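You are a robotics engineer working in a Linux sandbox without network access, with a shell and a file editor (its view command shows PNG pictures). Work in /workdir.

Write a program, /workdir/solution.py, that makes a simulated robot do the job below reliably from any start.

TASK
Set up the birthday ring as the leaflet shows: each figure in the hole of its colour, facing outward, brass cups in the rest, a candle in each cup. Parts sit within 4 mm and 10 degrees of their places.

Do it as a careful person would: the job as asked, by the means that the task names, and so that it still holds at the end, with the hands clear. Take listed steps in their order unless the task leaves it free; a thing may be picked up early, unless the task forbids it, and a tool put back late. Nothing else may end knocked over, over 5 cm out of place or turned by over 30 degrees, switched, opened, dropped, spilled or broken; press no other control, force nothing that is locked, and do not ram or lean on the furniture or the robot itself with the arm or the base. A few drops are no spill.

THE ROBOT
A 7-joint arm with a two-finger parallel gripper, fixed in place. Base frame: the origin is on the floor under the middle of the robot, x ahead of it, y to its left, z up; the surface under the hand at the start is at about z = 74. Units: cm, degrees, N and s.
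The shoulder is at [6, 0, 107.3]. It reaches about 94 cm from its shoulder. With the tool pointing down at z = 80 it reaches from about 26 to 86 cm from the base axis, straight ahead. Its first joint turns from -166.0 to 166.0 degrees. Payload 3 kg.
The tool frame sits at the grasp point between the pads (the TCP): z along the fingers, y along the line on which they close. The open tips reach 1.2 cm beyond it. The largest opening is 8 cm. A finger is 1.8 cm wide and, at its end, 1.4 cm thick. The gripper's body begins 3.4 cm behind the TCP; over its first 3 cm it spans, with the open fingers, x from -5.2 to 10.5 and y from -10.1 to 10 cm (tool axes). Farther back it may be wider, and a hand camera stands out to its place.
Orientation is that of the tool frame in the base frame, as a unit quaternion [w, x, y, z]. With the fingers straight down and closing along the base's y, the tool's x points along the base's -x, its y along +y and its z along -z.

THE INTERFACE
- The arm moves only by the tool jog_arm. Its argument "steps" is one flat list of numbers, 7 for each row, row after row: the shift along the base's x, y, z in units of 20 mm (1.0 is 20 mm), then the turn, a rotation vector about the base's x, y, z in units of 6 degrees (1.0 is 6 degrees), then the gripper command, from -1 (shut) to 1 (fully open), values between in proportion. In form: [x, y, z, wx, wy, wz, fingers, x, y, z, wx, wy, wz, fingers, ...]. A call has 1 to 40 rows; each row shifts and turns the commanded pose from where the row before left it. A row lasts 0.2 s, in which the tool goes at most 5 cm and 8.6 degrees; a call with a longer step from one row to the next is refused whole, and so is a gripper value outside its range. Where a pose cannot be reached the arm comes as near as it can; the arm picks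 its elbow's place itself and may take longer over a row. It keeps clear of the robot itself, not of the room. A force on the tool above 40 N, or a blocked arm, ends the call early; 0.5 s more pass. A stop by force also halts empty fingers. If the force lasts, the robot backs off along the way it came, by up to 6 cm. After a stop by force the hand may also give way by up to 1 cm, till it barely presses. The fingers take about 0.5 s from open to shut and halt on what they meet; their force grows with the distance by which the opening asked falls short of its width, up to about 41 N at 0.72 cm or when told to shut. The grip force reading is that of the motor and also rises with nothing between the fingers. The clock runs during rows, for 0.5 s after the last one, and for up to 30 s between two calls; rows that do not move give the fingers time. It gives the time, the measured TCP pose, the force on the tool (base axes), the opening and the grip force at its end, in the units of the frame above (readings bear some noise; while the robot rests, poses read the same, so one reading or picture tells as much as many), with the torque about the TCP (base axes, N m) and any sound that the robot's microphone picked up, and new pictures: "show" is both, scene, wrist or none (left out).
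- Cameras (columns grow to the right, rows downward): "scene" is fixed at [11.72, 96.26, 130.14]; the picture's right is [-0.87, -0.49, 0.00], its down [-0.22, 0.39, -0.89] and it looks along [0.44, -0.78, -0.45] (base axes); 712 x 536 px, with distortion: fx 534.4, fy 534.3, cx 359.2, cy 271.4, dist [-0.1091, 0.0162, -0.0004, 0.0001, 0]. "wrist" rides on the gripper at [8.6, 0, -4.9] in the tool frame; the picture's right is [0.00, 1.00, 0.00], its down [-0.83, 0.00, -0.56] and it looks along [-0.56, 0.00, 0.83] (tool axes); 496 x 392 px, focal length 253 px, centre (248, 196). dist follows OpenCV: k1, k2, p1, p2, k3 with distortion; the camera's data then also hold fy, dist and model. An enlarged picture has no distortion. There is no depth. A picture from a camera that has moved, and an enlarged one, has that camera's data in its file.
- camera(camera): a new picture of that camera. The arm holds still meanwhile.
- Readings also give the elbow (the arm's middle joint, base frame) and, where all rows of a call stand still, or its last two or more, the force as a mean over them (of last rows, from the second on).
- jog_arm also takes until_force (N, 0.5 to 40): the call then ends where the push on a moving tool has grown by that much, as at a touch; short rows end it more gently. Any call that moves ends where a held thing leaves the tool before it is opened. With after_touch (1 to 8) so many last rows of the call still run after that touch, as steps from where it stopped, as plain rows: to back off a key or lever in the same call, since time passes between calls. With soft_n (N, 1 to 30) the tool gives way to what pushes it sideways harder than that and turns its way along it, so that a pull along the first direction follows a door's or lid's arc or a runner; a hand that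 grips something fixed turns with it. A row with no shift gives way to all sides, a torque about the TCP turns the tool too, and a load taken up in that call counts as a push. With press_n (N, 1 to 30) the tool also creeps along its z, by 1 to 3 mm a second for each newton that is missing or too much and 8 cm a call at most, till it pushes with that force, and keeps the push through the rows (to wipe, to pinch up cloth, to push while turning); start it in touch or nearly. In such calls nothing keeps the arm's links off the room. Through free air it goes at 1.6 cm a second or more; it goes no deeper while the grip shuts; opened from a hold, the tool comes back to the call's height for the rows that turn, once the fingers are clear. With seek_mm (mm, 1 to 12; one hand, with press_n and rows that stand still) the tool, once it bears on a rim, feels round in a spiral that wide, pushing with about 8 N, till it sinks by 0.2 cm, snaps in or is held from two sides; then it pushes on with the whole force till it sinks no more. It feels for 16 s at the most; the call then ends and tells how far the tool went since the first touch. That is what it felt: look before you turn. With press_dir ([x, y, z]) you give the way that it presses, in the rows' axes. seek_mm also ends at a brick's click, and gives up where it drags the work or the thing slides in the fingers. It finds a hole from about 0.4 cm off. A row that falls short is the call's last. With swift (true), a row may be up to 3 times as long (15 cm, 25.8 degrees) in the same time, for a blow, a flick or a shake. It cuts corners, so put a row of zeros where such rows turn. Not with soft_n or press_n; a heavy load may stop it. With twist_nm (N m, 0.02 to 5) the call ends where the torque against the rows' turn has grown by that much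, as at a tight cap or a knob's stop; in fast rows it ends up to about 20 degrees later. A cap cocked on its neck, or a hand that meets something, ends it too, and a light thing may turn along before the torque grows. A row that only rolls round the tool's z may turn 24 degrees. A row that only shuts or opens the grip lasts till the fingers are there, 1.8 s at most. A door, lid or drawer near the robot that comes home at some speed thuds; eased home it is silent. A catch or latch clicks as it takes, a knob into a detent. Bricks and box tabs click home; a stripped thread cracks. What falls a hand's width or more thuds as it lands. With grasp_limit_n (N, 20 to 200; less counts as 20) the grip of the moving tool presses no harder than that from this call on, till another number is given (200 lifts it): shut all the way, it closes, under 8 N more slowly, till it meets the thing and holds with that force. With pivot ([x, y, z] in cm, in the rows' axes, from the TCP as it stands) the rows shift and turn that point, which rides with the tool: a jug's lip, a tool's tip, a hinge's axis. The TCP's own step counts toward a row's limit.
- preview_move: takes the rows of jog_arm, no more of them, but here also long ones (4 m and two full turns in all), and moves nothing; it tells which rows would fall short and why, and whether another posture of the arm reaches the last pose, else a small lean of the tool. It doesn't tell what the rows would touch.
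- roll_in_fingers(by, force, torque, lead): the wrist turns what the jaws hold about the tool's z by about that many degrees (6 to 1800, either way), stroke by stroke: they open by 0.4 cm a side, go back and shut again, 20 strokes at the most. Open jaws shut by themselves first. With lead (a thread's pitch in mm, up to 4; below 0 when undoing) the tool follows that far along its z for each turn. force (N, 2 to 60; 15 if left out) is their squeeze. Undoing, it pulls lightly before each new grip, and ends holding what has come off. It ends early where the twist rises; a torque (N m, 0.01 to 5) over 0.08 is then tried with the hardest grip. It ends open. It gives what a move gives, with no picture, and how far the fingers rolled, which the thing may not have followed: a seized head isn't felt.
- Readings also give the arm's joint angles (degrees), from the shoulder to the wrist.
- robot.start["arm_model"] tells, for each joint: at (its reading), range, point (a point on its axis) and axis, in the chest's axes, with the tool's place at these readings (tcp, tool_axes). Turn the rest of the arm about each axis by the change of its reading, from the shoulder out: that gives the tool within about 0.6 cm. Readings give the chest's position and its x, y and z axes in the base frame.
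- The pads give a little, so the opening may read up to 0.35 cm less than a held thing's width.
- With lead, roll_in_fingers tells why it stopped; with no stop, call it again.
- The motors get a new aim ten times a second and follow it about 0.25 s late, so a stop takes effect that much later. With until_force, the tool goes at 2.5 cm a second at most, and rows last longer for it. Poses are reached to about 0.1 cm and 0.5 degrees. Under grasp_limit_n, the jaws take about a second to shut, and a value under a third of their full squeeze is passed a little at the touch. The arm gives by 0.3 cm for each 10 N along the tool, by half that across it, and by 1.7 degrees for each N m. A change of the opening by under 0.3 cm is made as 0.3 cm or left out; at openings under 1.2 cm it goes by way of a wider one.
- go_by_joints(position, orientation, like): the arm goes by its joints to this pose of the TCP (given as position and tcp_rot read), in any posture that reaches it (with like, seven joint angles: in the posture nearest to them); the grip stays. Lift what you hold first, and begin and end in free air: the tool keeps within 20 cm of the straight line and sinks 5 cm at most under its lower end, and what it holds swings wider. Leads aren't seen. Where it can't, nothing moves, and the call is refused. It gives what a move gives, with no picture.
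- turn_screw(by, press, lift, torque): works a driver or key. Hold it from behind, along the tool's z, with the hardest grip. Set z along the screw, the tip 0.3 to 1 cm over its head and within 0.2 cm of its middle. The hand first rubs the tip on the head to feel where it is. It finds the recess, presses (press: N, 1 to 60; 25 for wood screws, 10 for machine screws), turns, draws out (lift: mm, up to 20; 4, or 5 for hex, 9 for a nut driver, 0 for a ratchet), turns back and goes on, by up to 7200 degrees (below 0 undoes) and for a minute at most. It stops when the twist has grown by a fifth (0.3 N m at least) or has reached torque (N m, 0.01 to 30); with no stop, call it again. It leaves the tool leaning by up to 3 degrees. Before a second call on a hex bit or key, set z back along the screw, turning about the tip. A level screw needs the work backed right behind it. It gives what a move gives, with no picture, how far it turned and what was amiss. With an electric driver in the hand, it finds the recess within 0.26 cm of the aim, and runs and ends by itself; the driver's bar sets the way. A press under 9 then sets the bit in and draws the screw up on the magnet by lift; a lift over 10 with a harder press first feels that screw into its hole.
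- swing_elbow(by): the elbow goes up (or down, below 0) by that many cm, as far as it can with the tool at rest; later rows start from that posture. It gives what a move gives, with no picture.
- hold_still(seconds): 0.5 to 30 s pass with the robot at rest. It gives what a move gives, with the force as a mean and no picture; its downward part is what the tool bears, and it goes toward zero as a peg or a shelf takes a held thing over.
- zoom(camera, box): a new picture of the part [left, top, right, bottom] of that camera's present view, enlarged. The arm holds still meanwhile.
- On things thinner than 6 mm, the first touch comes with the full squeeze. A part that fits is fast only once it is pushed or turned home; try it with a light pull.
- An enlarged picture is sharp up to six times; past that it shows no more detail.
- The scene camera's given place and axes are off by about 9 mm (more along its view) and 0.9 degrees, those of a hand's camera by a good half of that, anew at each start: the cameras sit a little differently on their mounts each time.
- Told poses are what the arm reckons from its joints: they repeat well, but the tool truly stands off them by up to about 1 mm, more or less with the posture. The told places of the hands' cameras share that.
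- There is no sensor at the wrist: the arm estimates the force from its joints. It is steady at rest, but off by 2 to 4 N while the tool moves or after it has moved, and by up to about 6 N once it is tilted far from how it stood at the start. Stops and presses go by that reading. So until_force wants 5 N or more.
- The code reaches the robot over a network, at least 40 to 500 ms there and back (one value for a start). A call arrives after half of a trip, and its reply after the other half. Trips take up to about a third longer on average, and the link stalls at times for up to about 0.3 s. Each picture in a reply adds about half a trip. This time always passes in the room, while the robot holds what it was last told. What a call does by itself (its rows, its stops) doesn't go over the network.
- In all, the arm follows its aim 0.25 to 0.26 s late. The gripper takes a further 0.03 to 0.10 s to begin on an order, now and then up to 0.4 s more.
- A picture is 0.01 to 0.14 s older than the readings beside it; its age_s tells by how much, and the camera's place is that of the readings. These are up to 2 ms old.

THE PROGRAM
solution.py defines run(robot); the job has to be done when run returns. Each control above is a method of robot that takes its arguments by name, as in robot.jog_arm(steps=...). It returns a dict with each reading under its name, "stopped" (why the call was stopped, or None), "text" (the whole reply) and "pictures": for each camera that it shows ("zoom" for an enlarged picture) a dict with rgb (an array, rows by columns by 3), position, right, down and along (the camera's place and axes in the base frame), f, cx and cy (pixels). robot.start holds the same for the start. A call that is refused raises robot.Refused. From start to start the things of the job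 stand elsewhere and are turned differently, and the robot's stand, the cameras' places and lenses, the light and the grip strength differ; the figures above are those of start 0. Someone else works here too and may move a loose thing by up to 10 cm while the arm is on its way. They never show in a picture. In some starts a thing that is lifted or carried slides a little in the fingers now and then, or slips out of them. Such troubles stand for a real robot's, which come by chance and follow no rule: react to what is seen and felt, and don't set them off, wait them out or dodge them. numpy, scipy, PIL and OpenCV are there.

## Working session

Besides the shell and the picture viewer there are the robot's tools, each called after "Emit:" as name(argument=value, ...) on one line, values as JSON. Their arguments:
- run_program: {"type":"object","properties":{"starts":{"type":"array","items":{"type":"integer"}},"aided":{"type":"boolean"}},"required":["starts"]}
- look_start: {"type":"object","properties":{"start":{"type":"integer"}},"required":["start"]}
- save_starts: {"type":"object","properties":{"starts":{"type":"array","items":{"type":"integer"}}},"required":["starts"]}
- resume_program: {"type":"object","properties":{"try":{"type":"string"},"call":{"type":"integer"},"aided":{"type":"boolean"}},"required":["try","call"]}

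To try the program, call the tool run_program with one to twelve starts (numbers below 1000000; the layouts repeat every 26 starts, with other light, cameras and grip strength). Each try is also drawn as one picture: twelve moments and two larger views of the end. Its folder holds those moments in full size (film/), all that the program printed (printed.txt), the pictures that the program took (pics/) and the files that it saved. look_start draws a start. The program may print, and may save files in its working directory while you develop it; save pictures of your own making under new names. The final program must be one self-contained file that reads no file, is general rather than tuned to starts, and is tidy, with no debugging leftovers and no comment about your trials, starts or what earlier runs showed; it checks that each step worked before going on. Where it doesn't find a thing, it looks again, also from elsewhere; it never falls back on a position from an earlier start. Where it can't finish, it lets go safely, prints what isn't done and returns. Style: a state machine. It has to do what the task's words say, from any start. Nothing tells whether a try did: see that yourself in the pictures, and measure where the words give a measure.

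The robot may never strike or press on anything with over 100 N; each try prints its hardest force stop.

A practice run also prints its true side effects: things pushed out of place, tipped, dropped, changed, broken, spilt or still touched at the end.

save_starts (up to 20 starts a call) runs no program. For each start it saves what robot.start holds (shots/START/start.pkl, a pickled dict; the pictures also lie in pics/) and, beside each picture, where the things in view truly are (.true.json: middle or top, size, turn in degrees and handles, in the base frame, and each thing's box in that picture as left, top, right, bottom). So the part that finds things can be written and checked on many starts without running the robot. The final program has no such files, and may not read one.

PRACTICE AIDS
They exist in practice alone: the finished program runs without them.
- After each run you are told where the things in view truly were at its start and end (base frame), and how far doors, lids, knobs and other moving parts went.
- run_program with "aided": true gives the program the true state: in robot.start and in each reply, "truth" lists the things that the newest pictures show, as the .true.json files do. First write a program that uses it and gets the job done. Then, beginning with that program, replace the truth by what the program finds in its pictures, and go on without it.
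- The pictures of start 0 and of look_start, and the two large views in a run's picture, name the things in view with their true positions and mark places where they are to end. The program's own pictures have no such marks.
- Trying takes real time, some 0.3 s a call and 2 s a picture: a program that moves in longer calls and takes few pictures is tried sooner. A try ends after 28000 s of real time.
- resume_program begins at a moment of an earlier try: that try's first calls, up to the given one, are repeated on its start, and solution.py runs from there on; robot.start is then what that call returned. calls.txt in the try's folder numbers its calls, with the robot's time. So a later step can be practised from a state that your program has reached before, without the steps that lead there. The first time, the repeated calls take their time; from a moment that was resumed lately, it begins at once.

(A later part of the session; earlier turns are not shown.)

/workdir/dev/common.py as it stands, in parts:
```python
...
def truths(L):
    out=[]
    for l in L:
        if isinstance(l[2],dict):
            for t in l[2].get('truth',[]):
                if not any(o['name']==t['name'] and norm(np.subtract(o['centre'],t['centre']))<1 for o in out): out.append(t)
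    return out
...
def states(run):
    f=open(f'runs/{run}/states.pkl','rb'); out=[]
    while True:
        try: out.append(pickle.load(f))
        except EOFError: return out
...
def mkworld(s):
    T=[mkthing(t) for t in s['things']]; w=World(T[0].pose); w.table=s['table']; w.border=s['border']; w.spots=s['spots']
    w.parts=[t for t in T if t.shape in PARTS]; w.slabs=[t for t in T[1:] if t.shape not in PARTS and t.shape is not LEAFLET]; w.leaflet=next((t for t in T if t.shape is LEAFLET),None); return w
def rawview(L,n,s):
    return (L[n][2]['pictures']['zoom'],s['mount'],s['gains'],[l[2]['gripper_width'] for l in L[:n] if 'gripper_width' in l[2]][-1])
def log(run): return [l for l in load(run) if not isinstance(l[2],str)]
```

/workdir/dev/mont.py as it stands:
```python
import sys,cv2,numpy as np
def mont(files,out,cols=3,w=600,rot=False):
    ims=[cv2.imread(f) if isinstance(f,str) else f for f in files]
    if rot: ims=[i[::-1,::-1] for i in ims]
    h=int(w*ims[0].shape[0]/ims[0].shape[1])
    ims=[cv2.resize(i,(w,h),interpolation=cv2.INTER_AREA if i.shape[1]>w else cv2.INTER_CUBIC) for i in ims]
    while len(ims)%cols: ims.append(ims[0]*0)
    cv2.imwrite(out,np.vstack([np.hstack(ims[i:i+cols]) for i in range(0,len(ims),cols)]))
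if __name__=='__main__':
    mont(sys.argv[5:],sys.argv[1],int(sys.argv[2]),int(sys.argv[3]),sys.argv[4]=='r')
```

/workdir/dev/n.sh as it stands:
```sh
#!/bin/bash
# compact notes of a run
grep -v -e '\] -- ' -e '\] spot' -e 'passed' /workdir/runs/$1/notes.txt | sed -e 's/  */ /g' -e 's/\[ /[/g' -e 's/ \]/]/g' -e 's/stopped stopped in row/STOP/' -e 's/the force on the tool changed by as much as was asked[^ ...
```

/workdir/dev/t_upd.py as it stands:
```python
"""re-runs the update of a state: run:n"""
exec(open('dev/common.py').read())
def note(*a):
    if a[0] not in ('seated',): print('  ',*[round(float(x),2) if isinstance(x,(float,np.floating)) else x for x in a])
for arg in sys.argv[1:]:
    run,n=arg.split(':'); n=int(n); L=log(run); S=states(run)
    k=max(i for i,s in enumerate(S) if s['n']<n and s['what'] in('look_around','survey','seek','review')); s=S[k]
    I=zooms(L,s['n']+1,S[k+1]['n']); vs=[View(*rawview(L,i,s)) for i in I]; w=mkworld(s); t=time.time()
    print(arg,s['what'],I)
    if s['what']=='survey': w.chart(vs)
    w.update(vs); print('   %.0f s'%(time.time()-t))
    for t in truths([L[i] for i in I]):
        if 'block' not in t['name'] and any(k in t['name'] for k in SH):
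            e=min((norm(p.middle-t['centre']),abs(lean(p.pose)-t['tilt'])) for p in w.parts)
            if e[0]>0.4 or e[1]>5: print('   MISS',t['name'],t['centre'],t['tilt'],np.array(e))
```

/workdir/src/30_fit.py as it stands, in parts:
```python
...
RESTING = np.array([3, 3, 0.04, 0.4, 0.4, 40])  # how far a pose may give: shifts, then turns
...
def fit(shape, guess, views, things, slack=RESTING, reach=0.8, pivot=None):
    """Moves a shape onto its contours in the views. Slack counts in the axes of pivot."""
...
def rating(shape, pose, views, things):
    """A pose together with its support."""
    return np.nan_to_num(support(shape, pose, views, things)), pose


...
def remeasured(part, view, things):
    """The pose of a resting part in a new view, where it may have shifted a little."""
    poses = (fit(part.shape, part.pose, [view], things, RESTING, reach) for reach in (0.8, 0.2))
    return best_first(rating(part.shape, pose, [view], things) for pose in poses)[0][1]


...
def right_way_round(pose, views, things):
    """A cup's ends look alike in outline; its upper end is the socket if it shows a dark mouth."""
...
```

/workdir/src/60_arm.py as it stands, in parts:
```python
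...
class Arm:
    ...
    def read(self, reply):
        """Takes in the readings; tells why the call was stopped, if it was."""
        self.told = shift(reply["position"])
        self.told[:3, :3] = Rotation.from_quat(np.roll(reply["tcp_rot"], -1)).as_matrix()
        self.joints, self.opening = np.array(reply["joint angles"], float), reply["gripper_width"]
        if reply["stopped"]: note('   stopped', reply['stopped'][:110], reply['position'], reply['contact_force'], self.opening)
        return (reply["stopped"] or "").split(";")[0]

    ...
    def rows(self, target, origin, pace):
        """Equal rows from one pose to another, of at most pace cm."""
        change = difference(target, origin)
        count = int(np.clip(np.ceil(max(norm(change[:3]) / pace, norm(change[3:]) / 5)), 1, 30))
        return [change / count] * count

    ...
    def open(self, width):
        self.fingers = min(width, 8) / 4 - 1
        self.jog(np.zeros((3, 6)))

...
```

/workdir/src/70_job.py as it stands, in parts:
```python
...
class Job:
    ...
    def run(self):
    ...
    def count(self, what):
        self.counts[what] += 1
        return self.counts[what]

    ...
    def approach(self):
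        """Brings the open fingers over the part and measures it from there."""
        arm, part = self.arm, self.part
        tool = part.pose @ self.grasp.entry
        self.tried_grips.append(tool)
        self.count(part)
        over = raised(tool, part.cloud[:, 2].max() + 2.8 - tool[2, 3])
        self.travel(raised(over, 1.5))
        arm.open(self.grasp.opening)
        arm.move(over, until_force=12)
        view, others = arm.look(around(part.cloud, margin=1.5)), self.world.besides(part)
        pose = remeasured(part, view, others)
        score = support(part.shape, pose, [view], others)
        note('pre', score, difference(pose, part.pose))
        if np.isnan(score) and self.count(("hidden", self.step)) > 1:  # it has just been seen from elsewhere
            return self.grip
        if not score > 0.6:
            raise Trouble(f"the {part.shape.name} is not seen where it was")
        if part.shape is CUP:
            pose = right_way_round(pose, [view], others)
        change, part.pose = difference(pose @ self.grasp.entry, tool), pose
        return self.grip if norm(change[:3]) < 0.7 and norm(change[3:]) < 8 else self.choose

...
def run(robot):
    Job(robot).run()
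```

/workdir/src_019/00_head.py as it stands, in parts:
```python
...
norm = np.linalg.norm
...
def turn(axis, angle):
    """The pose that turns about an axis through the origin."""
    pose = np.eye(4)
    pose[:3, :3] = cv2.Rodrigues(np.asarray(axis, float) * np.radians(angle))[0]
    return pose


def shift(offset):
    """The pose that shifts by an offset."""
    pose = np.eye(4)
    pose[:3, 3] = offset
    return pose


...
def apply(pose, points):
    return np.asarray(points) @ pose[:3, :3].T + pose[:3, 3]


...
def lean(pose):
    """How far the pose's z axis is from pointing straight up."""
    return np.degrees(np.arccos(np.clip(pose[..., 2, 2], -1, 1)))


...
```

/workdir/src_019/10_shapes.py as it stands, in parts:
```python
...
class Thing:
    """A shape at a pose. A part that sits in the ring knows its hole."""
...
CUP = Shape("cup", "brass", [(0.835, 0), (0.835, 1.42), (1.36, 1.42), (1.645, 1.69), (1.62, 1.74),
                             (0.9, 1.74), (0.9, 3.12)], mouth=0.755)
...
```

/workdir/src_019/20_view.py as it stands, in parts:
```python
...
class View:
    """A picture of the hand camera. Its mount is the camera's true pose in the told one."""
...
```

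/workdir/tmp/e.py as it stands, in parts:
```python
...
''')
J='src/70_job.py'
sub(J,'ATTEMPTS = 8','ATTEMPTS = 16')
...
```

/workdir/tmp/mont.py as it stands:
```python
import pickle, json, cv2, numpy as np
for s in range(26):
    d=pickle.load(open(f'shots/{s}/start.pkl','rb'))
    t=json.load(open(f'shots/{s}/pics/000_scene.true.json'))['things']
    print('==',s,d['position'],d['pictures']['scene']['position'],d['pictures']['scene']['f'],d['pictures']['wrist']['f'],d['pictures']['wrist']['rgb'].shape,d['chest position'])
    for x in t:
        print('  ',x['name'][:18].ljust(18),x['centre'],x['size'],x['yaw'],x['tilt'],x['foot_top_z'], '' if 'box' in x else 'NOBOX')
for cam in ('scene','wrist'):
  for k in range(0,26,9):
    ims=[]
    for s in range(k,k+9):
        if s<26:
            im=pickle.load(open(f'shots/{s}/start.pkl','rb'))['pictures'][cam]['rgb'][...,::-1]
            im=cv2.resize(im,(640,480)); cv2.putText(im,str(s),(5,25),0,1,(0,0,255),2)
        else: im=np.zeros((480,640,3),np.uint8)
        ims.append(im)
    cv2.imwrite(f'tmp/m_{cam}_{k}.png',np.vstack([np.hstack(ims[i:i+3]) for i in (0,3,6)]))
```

View /workdir/tmp/a.png

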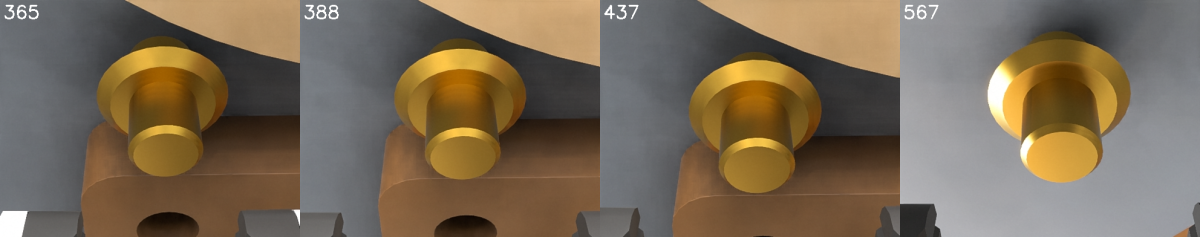

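```bash
cd /workdir && sed -n '81,85p;107,121p' src/30_fit.py; dev/n.sh 029_start603 | grep -e '\] mouth' -e '\] pre' -e 'plan cup' | awk -F'[][]' '$2>=353 && $2<=700' | grep -v 'plan cup' | cut -d' ' -f1-5 | sed 's/pre \([0-9.]*\).*/pre \1/' | tr '\n' ' ' | cut -c1-1200
```

```text
def remeasured(part, view, things):
    """The pose of a resting part in a new view, where it may have shifted a little."""
    poses = (fit(part.shape, part.pose, [view], things, RESTING, reach) for reach in (0.8, 0.2))
    return best_first(rating(part.shape, pose, [view], things) for pose in poses)[0][1]

def right_way_round(pose, views, things):
    """A cup's ends look alike in outline; its upper end is the socket if it shows a dark mouth."""
    other = pose @ shift(CUP.height * Z) @ turn(X, 180)
    socket_up, peg_up = sorted([pose, other], key=lean)
    rim, mouth = (apply(socket_up, radius * circle(24) + CUP.height * Z) for radius in (0.77, 0.52))
    contrasts = []
    for view in views:
        if unit(view.eye - rim[0]) @ socket_up[:3, 2] > 0.45 and view.shows(rim, things).all():
            bright, dark = np.log(10.0 + sample(view.rgb, view.project(np.array([rim, mouth])))[..., 1])
            contrasts.append(np.mean(abs(bright - dark)))
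    note('mouth', np.array(contrasts))
    if not contrasts:
        return pose
    return fit(CUP, socket_up if np.median(contrasts) > 0.24 else peg_up, views, things, RESTING, 0.3)

[353] mouth [0.08 0.14 0.2] [358] pre 0.95 [358] mouth [0.34] [365] pre 0.52 [376] mouth [0.2 0.22 0.25] [381] pre 0.92 [381] mouth [0.34] [388] pre 0.55 [399] mouth [0.2 0.18 0.23] [405] pre 1.0 [405] mouth [0.39] [412] pre 0.46 [423] mouth [0.17 0.22 0.21] [430] pre 0.96 [430] mouth [0.39] [437] pre 0.52 [448] mouth [0.21 0.22 0.22] [455] pre 0.77 [455] mouth [] [475] mouth [0.28 0.31 0.3] [482] pre 0.97 [482] mouth [1.49] [497] press soft [0.02 0.03 [508] pre 0.98 [508] mouth [1.46] [523] press soft [-0.02 0.07 [534] pre 0.52 [546] mouth [0.29 0.26 0.29] [551] pre 0.35 [562] mouth [0.24 0.29 0.27] [567] pre 0.57 [578] mouth [0.25 0.3 0.3] [583] pre 0.43 [594] mouth [0.18 0.26 0.26] [599] pre 0.36 [610] mouth [0.28 0.25 0.29] [615] pre 0.38 [626] mouth [0.32 0.29 0.28] [631] pre 0.4 [642] mouth [0.26 0.28 0.3] [647] pre 0.77 [647] mouth [0.23] [655] pre 0.91 [655] mouth [1.23] [680] pre 0.85 [680] mouth [] 
```

```bash
cd /workdir && cat > dev/t_way.py <<'P'
exec(open('dev/common.py').read())
from multiprocessing import Pool
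got=[]
def note(*a):
    if a[0]=='mouth': got.append(np.median(a[1]) if len(a[1]) else np.nan)
def one(run):
    L=log(run); rows=[]
    for s in states(run):
        if s['what']!='#pre' or s['part'][0]!='cup': continue
        w=mkworld(s); pose=s['part'][1]; mid=apply(pose,CUP.middle); others=[t for t in w.things if not(t.shape is CUP and norm(t.middle-mid)<0.5)]
        T=[t for t in truths([L[s['n']]]) if 'cup' in t['name'] and norm(t['centre']-mid)<1.0]
        if not T: continue
        v=View(*rawview(L,s['n'],s)); p=remeasured(Thing(CUP,pose),v,others)
        q=remeasured(Thing(CUP,p@shift(CUP.height*Z)@turn(X,180)),v,others)
        up,down=sorted([p,q],key=lean); r=right_way_round(p,[v],others)
        rows.append((run[-3:],s['n'],round(T[0]['tilt']),round(float(rating(CUP,up,[v],others)[0]-rating(CUP,down,[v],others)[0]),2),round(float(got[-1]),2) if got else None,bool((lean(r)>90)==(T[0]['tilt']>90)),round(float(rating(CUP,r,[v],others)[0]),2)))
    return rows
runs=[f.split('/')[1] for f in sorted(glob.glob('runs/01[57]_*/states.pkl')+glob.glob('runs/029_*/states.pkl'))]
with Pool(2) as P: R=sum(P.map(one,runs),[])
for name,a,b in (('up',0,20),('lying up',20,90),('lying down',90,160),('down',160,181)):
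    G=[r for r in R if a<=r[2]<b]
    if G: print(name,len(G),'support up-down',np.percentile([r[3] for r in G],[0,5,50,95,100]),'mouth',np.nanpercentile([r[4] for r in G],[0,5,50,95,100]),'right',sum(r[5] for r in G),'low',sum(r[6]<=0.6 for r in G))
print([r for r in R if not r[5]][:8])
P
OMP_NUM_THREADS=1 timeout 570 python3 dev/t_way.py 2>&1 | tail -6 | cut -c1-600
```

```text
  return _nanquantile_unchecked(
up 111 support up-down [-0.05  0.07  0.2   0.34  0.45] mouth [0.22 0.37 0.83 1.52 1.72] right 110 low 1
lying up 36 support up-down [-0.1  -0.07  0.08  0.63  1.  ] mouth [0.15 0.18 0.53 0.94 1.27] right 33 low 1
lying down 3 support up-down [-0.38 -0.37 -0.27 -0.02  0.01] mouth [nan nan nan nan nan] right 3 low 0
down 10 support up-down [-0.62 -0.57 -0.39 -0.19 -0.11] mouth [0.12 0.15 0.34 0.39 0.39] right 5 low 2
[('215', 340, 0, -0.05, 0.22, False, 0.48), ('233', 556, 65, 0.0, 0.21, False, 1.0), ('603', 358, 180, -0.33, 0.34, False, 0.61), ('603', 381, 180, -0.29, 0.34, False, 0.61), ('603', 405, 180, -0.47, 0.39, False, 0.54), ('603', 412, 180, -0.51, 0.37, False, 0.51), ('603', 430, 180, -0.11, 0.39, False, 0.83), ('618', 391, 65, -0.07, 0.15, False, 1.0)]
```

```bash
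cd /workdir && python3 - <<'P'
def sub(f,a,b):
    s=open(f).read(); assert s.count(a)==1,(a,s.count(a)); open(f,'w').write(s.replace(a,b))
f='src/30_fit.py'
sub(f,'''    """A cup's ends look alike in outline; its upper end is the socket if it shows a dark mouth."""
    other = pose @ shift(CUP.height * Z) @ turn(X, 180)
    socket_up, peg_up = sorted([pose, other], key=lean)
''','''    """A cup's ends look much alike; where the outline leaves doubt, a dark mouth shows that the socket is up."""
    (socket_score, socket_up), (peg_score, peg_up) = (
        rating(CUP, fit(CUP, way, views, things, RESTING, 0.3), views, things)
        for way in sorted([pose, pose @ shift(CUP.height * Z) @ turn(X, 180)], key=lean))
    if abs(socket_score - peg_score) > 0.15:
        return socket_up if socket_score > peg_score else peg_up
''')
sub(f,'''    return fit(CUP, socket_up if np.median(contrasts) > 0.24 else peg_up, views, things, RESTING, 0.3)
''','''    return socket_up if np.median(contrasts) > 0.24 else peg_up
''')
f='src/70_job.py'
sub(f,'''        if part.shape is CUP:
            pose = right_way_round(pose, [view], others)
''','')
sub(f,'''        pose = remeasured(part, view, others)
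        score =''','''        pose = remeasured(part, view, others)
        if part.shape is CUP:
            pose = right_way_round(pose, [view], others)
        score =''')
s=open('dev/t_way.py').read().replace("if got else None","if got else np.nan"); open('dev/t_way.py','w').write(s)
P
OMP_NUM_THREADS=1 timeout 570 python3 dev/t_way.py 2>&1 | tail -5 | sed 's/support.*right/right/' | cut -c1-400; dev/build.sh final; awk 'length>120' solution.py | wc -l; cp solution.py final_030.py
```

```text
up 111 right 110 low 1
lying up 36 right 34 low 0
lying down 3 right 3 low 0
down 10 right 10 low 0
[('215', 340, 0, -0.05, 1.23, False, 0.48), ('233', 532, 65, 0.0, 0.23, False, 1.0), ('618', 391, 65, -0.07, 0.16, False, 1.0)]
1709 lines
0
```

```bash
cd /workdir && for r in 024_start414:57 024_start331:56 024_start429:52 029_start603:475 029_start603:353 029_start609:52 029_start616:52 029_start620:52; do echo -n "$r: "; OMP_NUM_THREADS=1 python3 dev/t_upd.py $r 2>&1 | grep -e 'found cup' -e MISS -e Error | sed -e 's/.*found cup \([0-9.]*\) .*\] \([0-9]*\).*/\1@\2/' | tr '\n' ' ' | cut -c1-200; echo; done
```

```text
024_start414:57: 0.74@0 0.84@134 0.73@127 0.73@69 

024_start331:56: 0.96@0 0.92@0 0.89@0 0.87@0 

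024_start429:52: 0.96@0 0.93@0 0.91@0 0.85@0 

029_start603:475: 0.88@0 

029_start603:353: 0.88@0 

029_start609:52: 0.99@0 0.97@0 0.96@0 0.96@0 

029_start616:52: 0.98@0 0.97@0 0.93@0 0.93@0 

029_start620:52: 0.97@0 0.96@0 0.95@0 0.94@0 
```

Emit:
run_program(starts=[3901,6503,9105,11706,15607,20809,28612,33813,46817,57218,156021,520023])

```text
start 3901: the program ran to its end; ended at 657 s after 394 calls; force stops 0; side effects: none; picture: runs/030_start3901/film.png
truly, at the start (base frame, cm): birthday ring middle [65.1, 8.2, 75.0], turned -93.0 degrees; wooden number middle [63.4, 53.9, 77.9], turned -160.0 degrees; wooden tree middle [42.7, 27.4, 77.9], turned -56.0 degrees; wooden toadstool middle [45.6, 47.5, 77.2], turned -23.0 degrees; wooden heart middle [74.7, 29.9, 77.3], turned 53.0 degrees; wooden star middle [83.4, 44.5, 77.5], turned 41.0 degrees; brass cup middle [46.9, -3.3, 75.6], turned 37.0 degrees; beeswax candle middle [64.3, -9.3, 79.0], turned -90.0 degrees; brass cup middle [72.4, -13.2, 75.6], turned -53.0 degrees; beeswax candle middle [64.3, -15.1, 79.0], turned -90.0 degrees; brass cup middle [46.1, -9.4, 75.6], turned 16.0 degrees; beeswax candle middle [64.3, -20.9, 79.0], turned -90.0 degrees; brass cup middle [72.2, -23.1, 75.6], turned -10.0 degrees; beeswax candle middle [64.3, -26.7, 79.0], turned -90.0 degrees; figure block middle [60.5, 37.0, 75.0], turned -90.0 degrees
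truly, at the end (base frame, cm): birthday ring middle [65.1, 8.2, 75.0], turned -93.0 degrees; wooden number middle [55.2, 9.1, 78.5], turned -92.0 degrees; wooden tree middle [74.3, 4.3, 78.5], turned -113.0 degrees; wooden toadstool middle [62.9, -1.6, 77.8], turned 167.0 degrees; wooden heart middle [63.8, 18.1, 77.9], turned 7.0 degrees; wooden star middle [74.7, 11.2, 78.1], turned -72.0 degrees; brass cup middle [57.2, 2.1, 76.2], turned 14.0 degrees; beeswax candle middle [57.1, 2.1, 80.8], turned -83.0 degrees; brass cup middle [69.7, -0.7, 76.2], turned -24.0 degrees; beeswax candle middle [69.7, -0.7, 80.8], turned -78.0 degrees; brass cup middle [70.5, 16.5, 76.2], turned -1.0 degrees; beeswax candle middle [70.5, 16.5, 80.8], turned -63.0 degrees; brass cup middle [57.7, 14.9, 76.2], turned -144.0 degrees; beeswax candle middle [57.8, 14.9, 80.8], turned -58.0 degrees; leaflet middle [89.6, 3.9, 87.3], turned -89.0 degrees; candle block middle [60.5, -18.0, 75.0], turned -90.0 degrees
The ring is set up.

start 6503: the program ran to its end; ended at 617 s after 394 calls; force stops 0; side effects: none; picture: runs/030_start6503/film.png
truly, at the start (base frame, cm): birthday ring middle [52.9, 45.8, 75.0], turned -44.0 degrees; wooden number middle [22.8, 39.5, 77.9], turned -59.0 degrees; wooden tree middle [46.5, 65.2, 77.9], turned -71.0 degrees; wooden toadstool middle [30.4, 77.5, 77.2], turned -45.0 degrees; wooden heart middle [17.7, 71.1, 77.3], turned -47.0 degrees; wooden star middle [36.1, 33.0, 77.5], turned 170.0 degrees; brass cup middle [41.0, 26.0, 75.6], turned -154.0 degrees; beeswax candle middle [66.2, 31.8, 79.0], turned -45.0 degrees; brass cup middle [69.6, 35.4, 75.6], turned 115.0 degrees; beeswax candle middle [70.3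, 27.7, 79.0], turned -45.0 degrees; brass cup middle [41.0, 17.7, 75.6], turned 9.0 degrees; beeswax candle middle [74.4, 23.6, 79.0], turned -45.0 degrees; brass cup middle [84.9, 16.2, 75.6], turned 40.0 degrees; beeswax candle middle [78.5, 19.5, 79.0], turned -45.0 degrees; figure block middle [27.5, 62.9, 75.0], turned -35.0 degrees
truly, at the end (base frame, cm): birthday ring middle [52.9, 45.8, 75.0], turned -44.0 degrees; wooden number middle [45.6, 38.9, 78.5], turned -44.0 degrees; wooden tree middle [61.9, 50.2, 78.5], turned -64.0 degrees; wooden toadstool middle [58.7, 37.7, 77.8], turned -144.0 degrees; wooden heart middle [44.6, 51.4, 77.9], turned -124.0 degrees; wooden star middle [57.0, 55.0, 78.1], turned 156.0 degrees; brass cup middle [62.6, 43.3, 76.2], turned -107.0 degrees; beeswax candle middle [52.2, 35.9, 80.8], turned -34.0 degrees; brass cup middle [52.2, 35.8, 76.2], turned -84.0 degrees; beeswax candle middle [62.6, 43.3, 80.8], turned -45.0 degrees; brass cup middle [50.2, 55.4, 76.2], turned -4.0 degrees; beeswax candle middle [50.1, 55.3, 80.8], turned -15.0 degrees; brass cup middle [42.9, 44.7, 76.2], turned 107.0 degrees; beeswax candle middle [42.9, 44.7, 80.8], turned -9.0 degrees; leaflet middle [67.5, 69.4, 87.3], turned -51.0 degrees; candle block middle [69.6, 23.0, 75.0], turned -45.0 degrees
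The ring is set up.

start 9105: the program ran to its end; ended at 672 s after 395 calls; force stops 0; side effects: none; picture: runs/030_start9105/film.png
truly, at the start (base frame, cm): birthday ring middle [62.7, 19.2, 75.0], turned 86.0 degrees; wooden number middle [72.1, 40.1, 77.9], turned 89.0 degrees; wooden tree middle [43.9, 36.2, 77.9], turned -103.0 degrees; wooden toadstool middle [74.7, 54.2, 77.2], turned -36.0 degrees; wooden heart middle [73.1, 45.6, 77.3], turned 179.0 degrees; wooden star middle [65.8, 65.0, 77.5], turned 66.0 degrees; brass cup middle [44.7, 2.9, 75.6], turned 173.0 degrees; beeswax candle middle [64.4, 0.7, 79.0], turned -90.0 degrees; brass cup middle [59.7, -25.0, 75.6], turned -40.0 degrees; beeswax candle middle [64.4, -5.1, 79.0], turned -90.0 degrees; brass cup middle [75.1, -2.6, 75.6], turned -66.0 degrees; beeswax candle middle [64.4, -10.9, 79.0], turned -90.0 degrees; brass cup middle [74.7, -16.2, 75.6], turned 43.0 degrees; beeswax candle middle [64.4, -16.7, 79.0], turned -90.0 degrees; figure block middle [60.5, 47.0, 75.0], turned -90.0 degrees
truly, at the end (base frame, cm): birthday ring middle [62.7, 19.2, 75.0], turned 86.0 degrees; wooden number middle [72.6, 17.9, 78.5], turned 86.0 degrees; wooden tree middle [53.6, 23.3, 78.5], turned -114.0 degrees; wooden toadstool middle [65.1, 28.8, 77.8], turned -14.0 degrees; wooden heart middle [63.8, 9.2, 77.9], turned 6.0 degrees; wooden star middle [53.1, 16.4, 78.1], turned 106.0 degrees; brass cup middle [70.8, 25.0, 76.2], turned -107.0 degrees; beeswax candle middle [70.8, 25.0, 80.8], turned -69.0 degrees; brass cup middle [69.9, 12.2, 76.2], turned 81.0 degrees; beeswax candle middle [58.3, 28.2, 80.8], turned -52.0 degrees; brass cup middle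 [58.3, 28.2, 76.2], turned 165.0 degrees; beeswax candle middle [57.1, 10.8, 80.8], turned -64.0 degrees; brass cup middle [57.1, 10.9, 76.2], turned -6.0 degrees; beeswax candle middle [69.9, 12.3, 80.8], turned -74.0 degrees; candle block middle [60.6, -8.0, 75.0], turned -90.0 degrees; leaflet middle [92.5, 27.6, 87.3], turned -96.0 degrees
The ring is set up.

start 11706: the program ran to its end; ended at 731 s after 425 calls; force stops 0; side effects: none; picture: runs/030_start11706/film.png
truly, at the start (base frame, cm): birthday ring middle [71.5, 21.0, 75.0], turned 89.0 degrees; wooden number middle [44.7, 16.8, 77.9], turned -109.0 degrees; wooden tree middle [77.6, 41.6, 77.9], turned 40.0 degrees; wooden toadstool middle [41.1, 48.6, 77.2], turned 62.0 degrees; wooden heart middle [51.1, 21.6, 77.3], turned -32.0 degrees; wooden star middle [49.4, 55.4, 77.5], turned -129.0 degrees; brass cup middle [52.3, 13.1, 75.6], turned 20.0 degrees; beeswax candle middle [63.4, 1.3, 79.0], turned -94.0 degrees; brass cup middle [61.0, -21.7, 75.6], turned 0.0 degrees; beeswax candle middle [62.9, -4.5, 79.0], turned -94.0 degrees; brass cup middle [79.5, -1.9, 75.6], turned -87.0 degrees; beeswax candle middle [62.5, -10.3, 79.0], turned -94.0 degrees; brass cup middle [75.8, -14.7, 75.6], turned -85.0 degrees; beeswax candle middle [62.0, -16.1, 79.0], turned -94.0 degrees; candle block middle [58.9, -7.1, 75.0], turned -94.0 degrees
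truly, at the end (base frame, cm): birthday ring middle [71.5, 21.0, 75.0], turned 89.0 degrees; wooden number middle [81.5, 20.3, 78.5], turned 89.0 degrees; wooden tree middle [62.2, 24.6, 78.5], turned 69.0 degrees; wooden toadstool middle [73.4, 30.8, 77.8], turned -11.0 degrees; wooden heart middle [73.0, 11.2, 77.9], turned 8.0 degrees; wooden star middle [62.0, 17.8, 78.1], turned 109.0 degrees; brass cup middle [79.3, 27.2, 76.2], turned -2.0 degrees; beeswax candle middle [79.3, 27.2, 80.8], turned -71.0 degrees; brass cup middle [79.0, 14.4, 76.2], turned 5.0 degrees; beeswax candle middle [66.7, 29.8, 80.8], turned -66.0 degrees; brass cup middle [66.7, 29.8, 76.2], turned -59.0 degrees; beeswax candle middle [66.4, 12.4, 80.8], turned -65.0 degrees; brass cup middle [66.3, 12.4, 76.2], turned -85.0 degrees; beeswax candle middle [79.0, 14.4, 80.8], turned -61.0 degrees; leaflet middle [95.4, 19.5, 87.3], turned -90.0 degrees; candle block middle [58.9, -7.1, 75.0], turned -94.0 degrees
approach: the cup is not seen where it was
The ring is set up.

start 15607: the program ran to its end; ended at 706 s after 397 calls; force stops 0; side effects: none; picture: runs/030_start15607/film.png
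truly, at the start (base frame, cm): birthday ring middle [64.0, 14.9, 75.0], turned -91.0 degrees; wooden number middle [79.6, 39.6, 77.9], turned 63.0 degrees; wooden tree middle [38.1, 39.6, 77.9], turned 155.0 degrees; wooden toadstool middle [50.4, 40.7, 77.2], turned -57.0 degrees; wooden heart middle [72.0, 33.0, 77.3], turned 137.0 degrees; wooden star middle [42.6, 49.1, 77.5], turned 61.0 degrees; brass cup middle [53.2, -28.3, 75.6], turned -1.0 degrees; beeswax candle middle [64.3, -4.3, 79.0], turned -90.0 degrees; brass cup middle [82.2, -26.3, 75.6], turned -69.0 degrees; beeswax candle middle [64.3, -10.1, 79.0], turned -90.0 degrees; brass cup middle [73.2, -5.7, 75.6], turned 97.0 degrees; beeswax candle middle [64.3, -15.9, 79.0], turned -90.0 degrees; brass cup middle [43.1, -15.6, 75.6], turned -38.0 degrees; beeswax candle middle [64.3, -21.7, 79.0], turned -90.0 degrees; candle block middle [60.5, -13.0, 75.0], turned -90.0 degrees
truly, at the end (base frame, cm): birthday ring middle [64.1, 14.9, 75.0], turned -91.0 degrees; wooden number middle [54.1, 15.5, 78.5], turned -91.0 degrees; wooden tree middle [73.4, 11.2, 78.5], turned 69.0 degrees; wooden toadstool middle [62.1, 5.1, 77.8], turned -11.0 degrees; wooden heart middle [62.6, 24.7, 77.9], turned -172.0 degrees; wooden star middle [73.5, 18.1, 78.1], turned 109.0 degrees; brass cup middle [69.3, 23.4, 76.2], turned 58.0 degrees; beeswax candle middle [56.3, 8.6, 80.8], turned -84.0 degrees; brass cup middle [56.6, 21.5, 76.2], turned -10.0 degrees; beeswax candle middle [69.0, 6.1, 80.8], turned -77.0 degrees; brass cup middle [56.3, 8.7, 76.2], turned 91.0 degrees; beeswax candle middle [69.3, 23.4, 80.8], turned -61.0 degrees; brass cup middle [68.9, 6.1, 76.2], turned 36.0 degrees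; beeswax candle middle [56.6, 21.5, 80.8], turned -41.0 degrees; leaflet middle [93.0, 20.4, 87.3], turned -90.0 degrees; candle block middle [60.5, -13.0, 75.0], turned -90.0 degrees
The ring is set up.

start 20809: the program ran to its end; ended at 602 s after 391 calls; force stops 0; side effects: none; picture: runs/030_start20809/film.png
truly, at the start (base frame, cm): birthday ring middle [61.3, 9.9, 75.0], turned -5.0 degrees; wooden number middle [61.5, 53.9, 77.9], turned -179.0 degrees; wooden tree middle [74.6, 39.2, 77.9], turned -170.0 degrees; wooden toadstool middle [74.7, 45.2, 77.2], turned -65.0 degrees; wooden heart middle [39.6, 16.9, 77.3], turned -43.0 degrees; wooden star middle [68.8, 31.6, 77.5], turned 13.0 degrees; brass cup middle [68.5, -28.7, 75.6], turned 126.0 degrees; beeswax candle middle [58.5, -8.4, 79.0], turned -87.0 degrees; brass cup middle [65.8, -35.5, 75.6], turned -144.0 degrees; beeswax candle middle [58.9, -14.2, 79.0], turned -87.0 degrees; brass cup middle [76.6, -26.9, 75.6], turned -109.0 degrees; beeswax candle middle [59.2, -20.0, 79.0], turned -87.0 degrees; brass cup middle [79.7, -18.7, 75.6], turned -43.0 degrees; beeswax candle middle [59.6, -25.8, 79.0], turned -87.0 degrees; candle block middle [55.2, -17.3, 75.0], turned -87.0 degrees; figure block middle [60.5, 37.0, 75.0], turned -90.0 degrees
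truly, at the end (base frame, cm): birthday ring middle [61.3, 9.9, 75.0], turned -5.0 degrees; wooden number middle [60.0, 0.0, 78.5], turned -5.0 degrees; wooden tree middle [65.5, 19.0, 78.5], turned 155.0 degrees; wooden toadstool middle [71.0, 7.4, 77.8], turned -105.0 degrees; wooden heart middle [51.3, 9.0, 77.9], turned -85.0 degrees; wooden star middle [58.7, 19.6, 78.1], turned 15.0 degrees; brass cup middle [70.3, 14.2, 76.2], turned -135.0 degrees; beeswax candle middle [67.0, 1.7, 80.8], turned -81.0 degrees; brass cup middle [54.2, 2.9, 76.2], turned 157.0 degrees; beeswax candle middle [70.3, 14.2, 80.8], turned -61.0 degrees; brass cup middle [53.1, 15.7, 76.2], turned -158.0 degrees; beeswax candle middle [53.0, 15.7, 80.8], turned -47.0 degrees; brass cup middle [67.0, 1.8, 76.2], turned -8.0 degrees; beeswax candle middle [54.2, 2.9, 80.8], turned -56.0 degrees; leaflet middle [88.2, 11.0, 87.3], turned -89.0 degrees; candle block middle [55.2, -17.3, 75.0], turned -87.0 degrees
The ring is set up.

start 28612: the program ran to its end; ended at 887 s after 450 calls; force stops 0; side effects: none; picture: runs/030_start28612/film.png
truly, at the start (base frame, cm): birthday ring middle [66.7, 19.3, 75.0], turned -95.0 degrees; wooden number middle [71.0, 48.7, 74.9], turned -89.0 degrees; wooden tree middle [73.8, 58.1, 77.9], turned -142.0 degrees; wooden toadstool middle [74.0, 41.0, 77.2], turned -33.0 degrees; wooden heart middle [43.3, 25.8, 77.3], turned -174.0 degrees; wooden star middle [66.0, 62.2, 77.5], turned 68.0 degrees; brass cup middle [49.1, -12.6, 75.6], turned 174.0 degrees; beeswax candle middle [64.2, -1.5, 79.0], turned -90.0 degrees; brass cup middle [74.6, 1.7, 75.6], turned 158.0 degrees; beeswax candle middle [64.3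, -7.3, 79.0], turned -90.0 degrees; brass cup middle [49.3, -5.1, 75.6], turned 97.0 degrees; beeswax candle middle [64.3, -13.1, 79.0], turned -90.0 degrees; brass cup middle [79.7, -5.7, 75.6], turned 26.0 degrees; beeswax candle middle [64.3, -18.9, 79.0], turned -90.0 degrees; candle block middle [60.5, -10.2, 75.0], turned -90.0 degrees
truly, at the end (base frame, cm): birthday ring middle [66.7, 19.3, 75.0], turned -95.0 degrees; wooden number middle [56.8, 20.7, 78.5], turned -95.0 degrees; wooden tree middle [75.7, 15.0, 78.5], turned -116.0 degrees; wooden toadstool middle [64.1, 9.6, 77.8], turned 165.0 degrees; wooden heart middle [65.9, 29.2, 77.9], turned -176.0 degrees; wooden star middle [76.3, 21.8, 78.1], turned -76.0 degrees; brass cup middle [59.6, 26.4, 76.2], turned 70.0 degrees; beeswax candle middle [58.4, 13.6, 80.8], turned -70.0 degrees; brass cup middle [58.4, 13.6, 76.2], turned 148.0 degrees; beeswax candle middle [70.9, 10.2, 80.8], turned -95.0 degrees; brass cup middle [72.4, 27.4, 76.2], turned 107.0 degrees; beeswax candle middle [72.4, 27.3, 80.8], turned -50.0 degrees; brass cup middle [70.8, 10.2, 76.2], turned 109.0 degrees; beeswax candle middle [59.6, 26.4, 80.8], turned -45.0 degrees; leaflet middle [92.2, 23.3, 87.3], turned -91.0 degrees; candle block middle [60.5, -10.2, 75.0], turned -90.0 degrees
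The ring is set up.

start 33813: the program ran to its end; ended at 640 s after 418 calls; force stops 0; side effects: none; picture: runs/030_start33813/film.png
truly, at the start (base frame, cm): birthday ring middle [67.4, -10.5, 75.0], turned -101.0 degrees; wooden number middle [44.6, 18.6, 77.9], turned 155.0 degrees; wooden tree middle [37.3, 1.0, 77.9], turned 34.0 degrees; wooden toadstool middle [76.2, 29.2, 77.2], turned 33.0 degrees; wooden heart middle [72.7, 19.1, 75.0], turned 102.0 degrees; wooden star middle [47.9, 27.8, 77.5], turned 50.0 degrees; brass cup middle [47.9, -24.9, 75.6], turned -33.0 degrees; beeswax candle middle [64.3, -29.3, 79.0], turned -90.0 degrees; brass cup middle [74.2, -33.2, 75.6], turned 27.0 degrees; beeswax candle middle [64.3, -35.1, 79.0], turned -90.0 degrees; brass cup middle [77.3, -45.1, 75.6], turned -66.0 degrees; beeswax candle middle [64.3, -40.9, 79.0], turned -90.0 degrees; brass cup middle [46.8, -32.9, 75.6], turned 55.0 degrees; beeswax candle middle [64.3, -46.7, 79.0], turned -90.0 degrees; figure block middle [60.5, 17.0, 75.0], turned -90.0 degrees
truly, at the end (base frame, cm): birthday ring middle [67.5, -10.6, 75.0], turned -101.0 degrees; wooden number middle [57.7, -8.2, 78.5], turned -102.0 degrees; wooden tree middle [76.0, -15.8, 78.5], turned 59.0 degrees; wooden toadstool middle [63.8, -19.9, 77.8], turned -21.0 degrees; wooden heart middle [67.7, -0.6, 77.9], turned -2.0 degrees; wooden star middle [77.4, -9.1, 78.1], turned 99.0 degrees; brass cup middle [70.7, -20.1, 76.2], turned 32.0 degrees; beeswax candle middle [58.7, -15.3, 80.8], turned -76.0 degrees; brass cup middle [58.7, -15.4, 76.2], turned -5.0 degrees; beeswax candle middle [70.7, -20.1, 80.8], turned -71.0 degrees; brass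 cup middle [61.2, -2.8, 76.2], turned 63.0 degrees; beeswax candle middle [74.0, -3.1, 80.8], turned -56.0 degrees; brass cup middle [74.0, -3.0, 76.2], turned 44.0 degrees; beeswax candle middle [61.3, -2.8, 80.8], turned -51.0 degrees; leaflet middle [95.4, -10.5, 87.3], turned -90.0 degrees; candle block middle [60.5, -38.0, 75.0], turned -90.0 degrees
The ring is set up.

start 46817: the program ran to its end; ended at 656 s after 398 calls; force stops 0; side effects: none; picture: runs/030_start46817/film.png
truly, at the start (base frame, cm): birthday ring middle [56.5, 4.5, 75.0], turned -94.0 degrees; wooden number middle [77.2, 29.6, 77.9], turned 123.0 degrees; wooden tree middle [62.8, 48.0, 77.9], turned 73.0 degrees; wooden toadstool middle [74.8, 18.1, 77.2], turned 96.0 degrees; wooden heart middle [49.1, 35.8, 75.0], turned -97.0 degrees; wooden star middle [40.2, 25.3, 77.5], turned 144.0 degrees; brass cup middle [79.2, -40.3, 75.6], turned -63.0 degrees; beeswax candle middle [63.9, -13.0, 79.0], turned -89.0 degrees; brass cup middle [75.9, -0.3, 75.6], turned -170.0 degrees; beeswax candle middle [64.1, -18.8, 79.0], turned -89.0 degrees; brass cup middle [72.4, -22.1, 75.6], turned 29.0 degrees; beeswax candle middle [64.2, -24.6, 79.0], turned -89.0 degrees; brass cup middle [45.3, -30.5, 75.6], turned -131.0 degrees; beeswax candle middle [64.3, -30.4, 79.0], turned -89.0 degrees; candle block middle [60.3, -21.8, 75.0], turned -89.0 degrees
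truly, at the end (base frame, cm): birthday ring middle [56.5, 4.5, 75.0], turned -94.0 degrees; wooden number middle [46.6, 5.6, 78.5], turned -94.0 degrees; wooden tree middle [65.7, 0.4, 78.5], turned 67.0 degrees; wooden toadstool middle [54.2, -5.3, 77.8], turned 166.0 degrees; wooden heart middle [55.4, 14.4, 77.9], turned -174.0 degrees; wooden star middle [66.2, 7.3, 78.1], turned 107.0 degrees; brass cup middle [49.3, 11.4, 76.2], turned 134.0 degrees; beeswax candle middle [48.5, -1.5, 80.8], turned -83.0 degrees; brass cup middle [48.5, -1.5, 76.2], turned 136.0 degrees; beeswax candle middle [61.0, -4.4, 80.8], turned -77.0 degrees; brass cup middle [61.0, -4.5, 76.2], turned -94.0 degrees; beeswax candle middle [62.1, 12.8, 80.8], turned -46.0 degrees; brass cup middle [62.1, 12.8, 76.2], turned -30.0 degrees; beeswax candle middle [49.4, 11.3, 80.8], turned -42.0 degrees; candle block middle [60.3, -21.8, 75.0], turned -89.0 degrees; leaflet middle [90.9, 4.8, 87.3], turned -90.0 degrees
The ring is set up.

start 57218: the program ran to its end; ended at 709 s after 423 calls; force stops 0; side effects: none; picture: runs/030_start57218/film.png
truly, at the start (base frame, cm): birthday ring middle [66.6, 19.6, 75.0], turned 6.0 degrees; wooden number middle [43.6, 41.4, 77.9], turned -81.0 degrees; wooden tree middle [46.1, 50.0, 77.9], turned 57.0 degrees; wooden toadstool middle [59.7, 67.6, 77.2], turned 34.0 degrees; wooden heart middle [65.1, 65.1, 75.0], turned 155.0 degrees; wooden star middle [80.2, 44.0, 77.5], turned 119.0 degrees; brass cup middle [44.9, 6.9, 75.6], turned -19.0 degrees; beeswax candle middle [69.3, 0.7, 79.0], turned -90.0 degrees; brass cup middle [75.1, -9.7, 75.6], turned -91.0 degrees; beeswax candle middle [69.3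, -5.1, 79.0], turned -90.0 degrees; brass cup middle [76.0, 2.6, 75.6], turned -91.0 degrees; beeswax candle middle [69.3, -10.9, 79.0], turned -90.0 degrees; brass cup middle [78.1, -21.4, 75.6], turned 139.0 degrees; beeswax candle middle [69.3, -16.7, 79.0], turned -90.0 degrees; figure block middle [65.5, 47.0, 75.0], turned -90.0 degrees
truly, at the end (base frame, cm): birthday ring middle [66.8, 19.4, 75.0], turned 6.0 degrees; wooden number middle [67.2, 9.4, 78.5], turned 5.0 degrees; wooden tree middle [69.2, 29.1, 78.5], turned -14.0 degrees; wooden toadstool middle [76.7, 18.6, 77.8], turned -94.0 degrees; wooden heart middle [57.2, 16.8, 77.9], turned -75.0 degrees; wooden star middle [62.4, 28.4, 78.1], turned -154.0 degrees; brass cup middle [74.9, 25.2, 76.2], turned -89.0 degrees; beeswax candle middle [73.9, 12.5, 80.8], turned -75.0 degrees; brass cup middle [57.7, 23.6, 76.2], turned -10.0 degrees; beeswax candle middle [74.9, 25.2, 80.8], turned -70.0 degrees; brass cup middle [73.9, 12.5, 76.2], turned -43.0 degrees; beeswax candle middle [57.6, 23.5, 80.8], turned -54.0 degrees; brass cup middle [61.1, 11.2, 76.2], turned -106.0 degrees; beeswax candle middle [61.1, 11.1, 80.8], turned -65.0 degrees; candle block middle [65.5, -8.0, 75.0], turned -90.0 degrees; leaflet middle [97.0, 28.3, 87.3], turned -91.0 degrees
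The ring is set up.

start 156021: the program ran to its end; ended at 718 s after 449 calls; force stops 0; side effects: none; picture: runs/030_start156021/film.png
truly, at the start (base frame, cm): birthday ring middle [65.7, 8.6, 75.0], turned -86.0 degrees; wooden number middle [40.7, 36.2, 77.9], turned -18.0 degrees; wooden tree middle [49.5, 44.2, 77.9], turned -72.0 degrees; wooden toadstool middle [42.0, 22.2, 77.2], turned -91.0 degrees; wooden heart middle [77.5, 26.9, 77.3], turned -122.0 degrees; wooden star middle [73.8, 36.2, 75.0], turned 84.0 degrees; brass cup middle [44.0, -25.8, 75.6], turned -2.0 degrees; beeswax candle middle [64.3, -9.3, 79.0], turned -90.0 degrees; brass cup middle [46.6, 8.7, 75.6], turned -99.0 degrees; beeswax candle middle [64.3, -15.1, 79.0], turned -90.0 degrees; brass cup middle [76.9, -14.8, 75.6], turned -119.0 degrees; beeswax candle middle [64.3, -20.9, 79.0], turned -90.0 degrees; brass cup middle [41.0, -17.3, 75.6], turned -27.0 degrees; beeswax candle middle [64.3, -26.7, 79.0], turned -90.0 degrees; figure block middle [60.3, 36.3, 75.0], turned -92.0 degrees
truly, at the end (base frame, cm): birthday ring middle [65.7, 8.6, 75.0], turned -86.0 degrees; wooden number middle [55.6, 8.5, 78.5], turned -86.0 degrees; wooden tree middle [75.3, 5.8, 78.5], turned -106.0 degrees; wooden toadstool middle [64.6, -1.3, 77.8], turned -7.0 degrees; wooden heart middle [63.3, 18.4, 77.9], turned -167.0 degrees; wooden star middle [74.8, 12.6, 78.1], turned -66.0 degrees; brass cup middle [57.6, 14.6, 76.2], turned 95.0 degrees; beeswax candle middle [58.5, 1.8, 80.8], turned -77.0 degrees; brass cup middle [58.5, 1.8, 76.2], turned 169.0 degrees; beeswax candle middle [71.3, 0.4, 80.8], turned -72.0 degrees; brass cup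 middle [71.2, 0.4, 76.2], turned -69.0 degrees; beeswax candle middle [70.1, 17.6, 80.8], turned -56.0 degrees; brass cup middle [70.1, 17.6, 76.2], turned -37.0 degrees; beeswax candle middle [57.6, 14.5, 80.8], turned -51.0 degrees; leaflet middle [93.6, 3.8, 87.3], turned -87.0 degrees; candle block middle [60.5, -18.0, 75.0], turned -90.0 degrees
approach: the cup is not seen where it was
The ring is set up.

start 520023: the program ran to its end; ended at 662 s after 412 calls; force stops 0; side effects: none; picture: runs/030_start520023/film.png
truly, at the start (base frame, cm): birthday ring middle [67.5, 21.6, 75.0], turned -179.0 degrees; wooden number middle [78.7, 42.6, 77.9], turned 98.0 degrees; wooden tree middle [57.5, 38.9, 77.9], turned -7.0 degrees; wooden toadstool middle [60.3, 66.5, 77.2], turned 50.0 degrees; wooden heart middle [68.8, 64.8, 77.3], turned 19.0 degrees; wooden star middle [41.8, 47.4, 77.5], turned 107.0 degrees; brass cup middle [79.3, -8.8, 75.6], turned -75.0 degrees; beeswax candle middle [70.3, -1.4, 79.0], turned -82.0 degrees; brass cup middle [44.6, -8.9, 75.6], turned -161.0 degrees; beeswax candle middle [71.0, -7.1, 79.0], turned -82.0 degrees; brass cup middle [77.0, 4.3, 75.6], turned -138.0 degrees; beeswax candle middle [71.8, -12.9, 79.0], turned -82.0 degrees; brass cup middle [50.2, -2.9, 75.6], turned -50.0 degrees; beeswax candle middle [72.5, -18.6, 79.0], turned -82.0 degrees; figure block middle [65.5, 47.0, 75.0], turned -90.0 degrees
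truly, at the end (base frame, cm): birthday ring middle [67.6, 21.4, 75.0], turned -180.0 degrees; wooden number middle [68.0, 31.4, 78.5], turned -179.0 degrees; wooden tree middle [64.3, 12.0, 78.5], turned -20.0 degrees; wooden toadstool middle [57.8, 23.1, 77.8], turned -100.0 degrees; wooden heart middle [77.4, 23.3, 77.9], turned -80.0 degrees; wooden star middle [71.1, 12.1, 78.1], turned 21.0 degrees; brass cup middle [76.3, 16.4, 76.2], turned -179.0 degrees; beeswax candle middle [61.1, 29.1, 80.8], turned -72.0 degrees; brass cup middle [74.0, 29.1, 76.2], turned 174.0 degrees; beeswax candle middle [58.9, 16.4, 80.8], turned -52.0 degrees; brass cup middle [61.1, 29.1, 76.2], turned -99.0 degrees; beeswax candle middle [76.4, 16.4, 80.8], turned -53.0 degrees; brass cup middle [59.0, 16.4, 76.2], turned -124.0 degrees; beeswax candle middle [74.0, 29.1, 80.8], turned -47.0 degrees; leaflet middle [95.5, 15.8, 87.3], turned -84.0 degrees; figure block middle [65.5, 47.0, 75.0], turned -90.0 degrees
The ring is set up.
```

```bash
cd /workdir && cmp solution.py final_030.py && cmp solution.py runs/030_start3901/solution.py && echo identical; python -c "import ast;ast.parse(open('solution.py').read());print('parses')"; wc -l solution.py; grep -n "open(\|truth\|imwrite\|pickle\|\.save(" solution.py; ls runs/030_start156021; sed -n 1,80p dev/judge.py
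```

```text
identical
parses
1709 solution.py
1302:    def open(self, width):
1545:        arm.open(self.grasp.opening)
1568:            arm.open(self.grasp.opening)
1642:        arm.open(self.grasp.opening)
1678:        arm.open(arm.opening + 1.4)
1694:        arm.open(8)
calls.txt
film
film.png
pics
printed.txt
solution.py
"""reads lines: start ringx ringy ringyaw | number x y z yaw | tree.. | toadstool | heart | star | cups x y z *4 | candles x y z *4"""
import sys,re,numpy as np
H=dict(number=0,toadstool=2,tree=4,star=5,heart=7); ZZ=dict(number=78.5,tree=78.5,toadstool=77.8,heart=77.9,star=78.1,cup=76.2,candle=80.8)
for line in sys.stdin:
    if not line.strip(): continue
    g=[[float(v) for v in p.split()] for p in line.split('|')]
    st,rx,ry,yaw=g[0]; hole=lambda k:np.array([rx,ry])+10*np.array([np.cos(np.radians(yaw-90+40*k)),np.sin(np.radians(yaw-90+40*k))])
    ds,As=[],[]
    for name,(x,y,z,t) in zip(['number','tree','toadstool','heart','star'],g[1:6]):
        p=hole(H[name])-(0.49*np.array([np.cos(np.radians(yaw)),np.sin(np.radians(yaw))]) if name=='number' else 0); per=360 if name=='number' else 180
        ds.append(np.linalg.norm([x-p[0],y-p[1],z-ZZ[name]])); As.append(abs((t-yaw-40*H[name]+per/2)%per-per/2))
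    for name,v in (('cup',g[6]),('candle',g[7])):
        v=np.reshape(v,(4,3))
        for k in (1,3,6,8): ds.append(np.linalg.norm(v-[*hole(k),ZZ[name]],axis=1).min())
    print(int(st),'worst %.1f mm, %.0f deg'%(10*max(ds),max(As)),'OK' if max(ds)<0.4 and max(As)<10 else 'FAIL')
```

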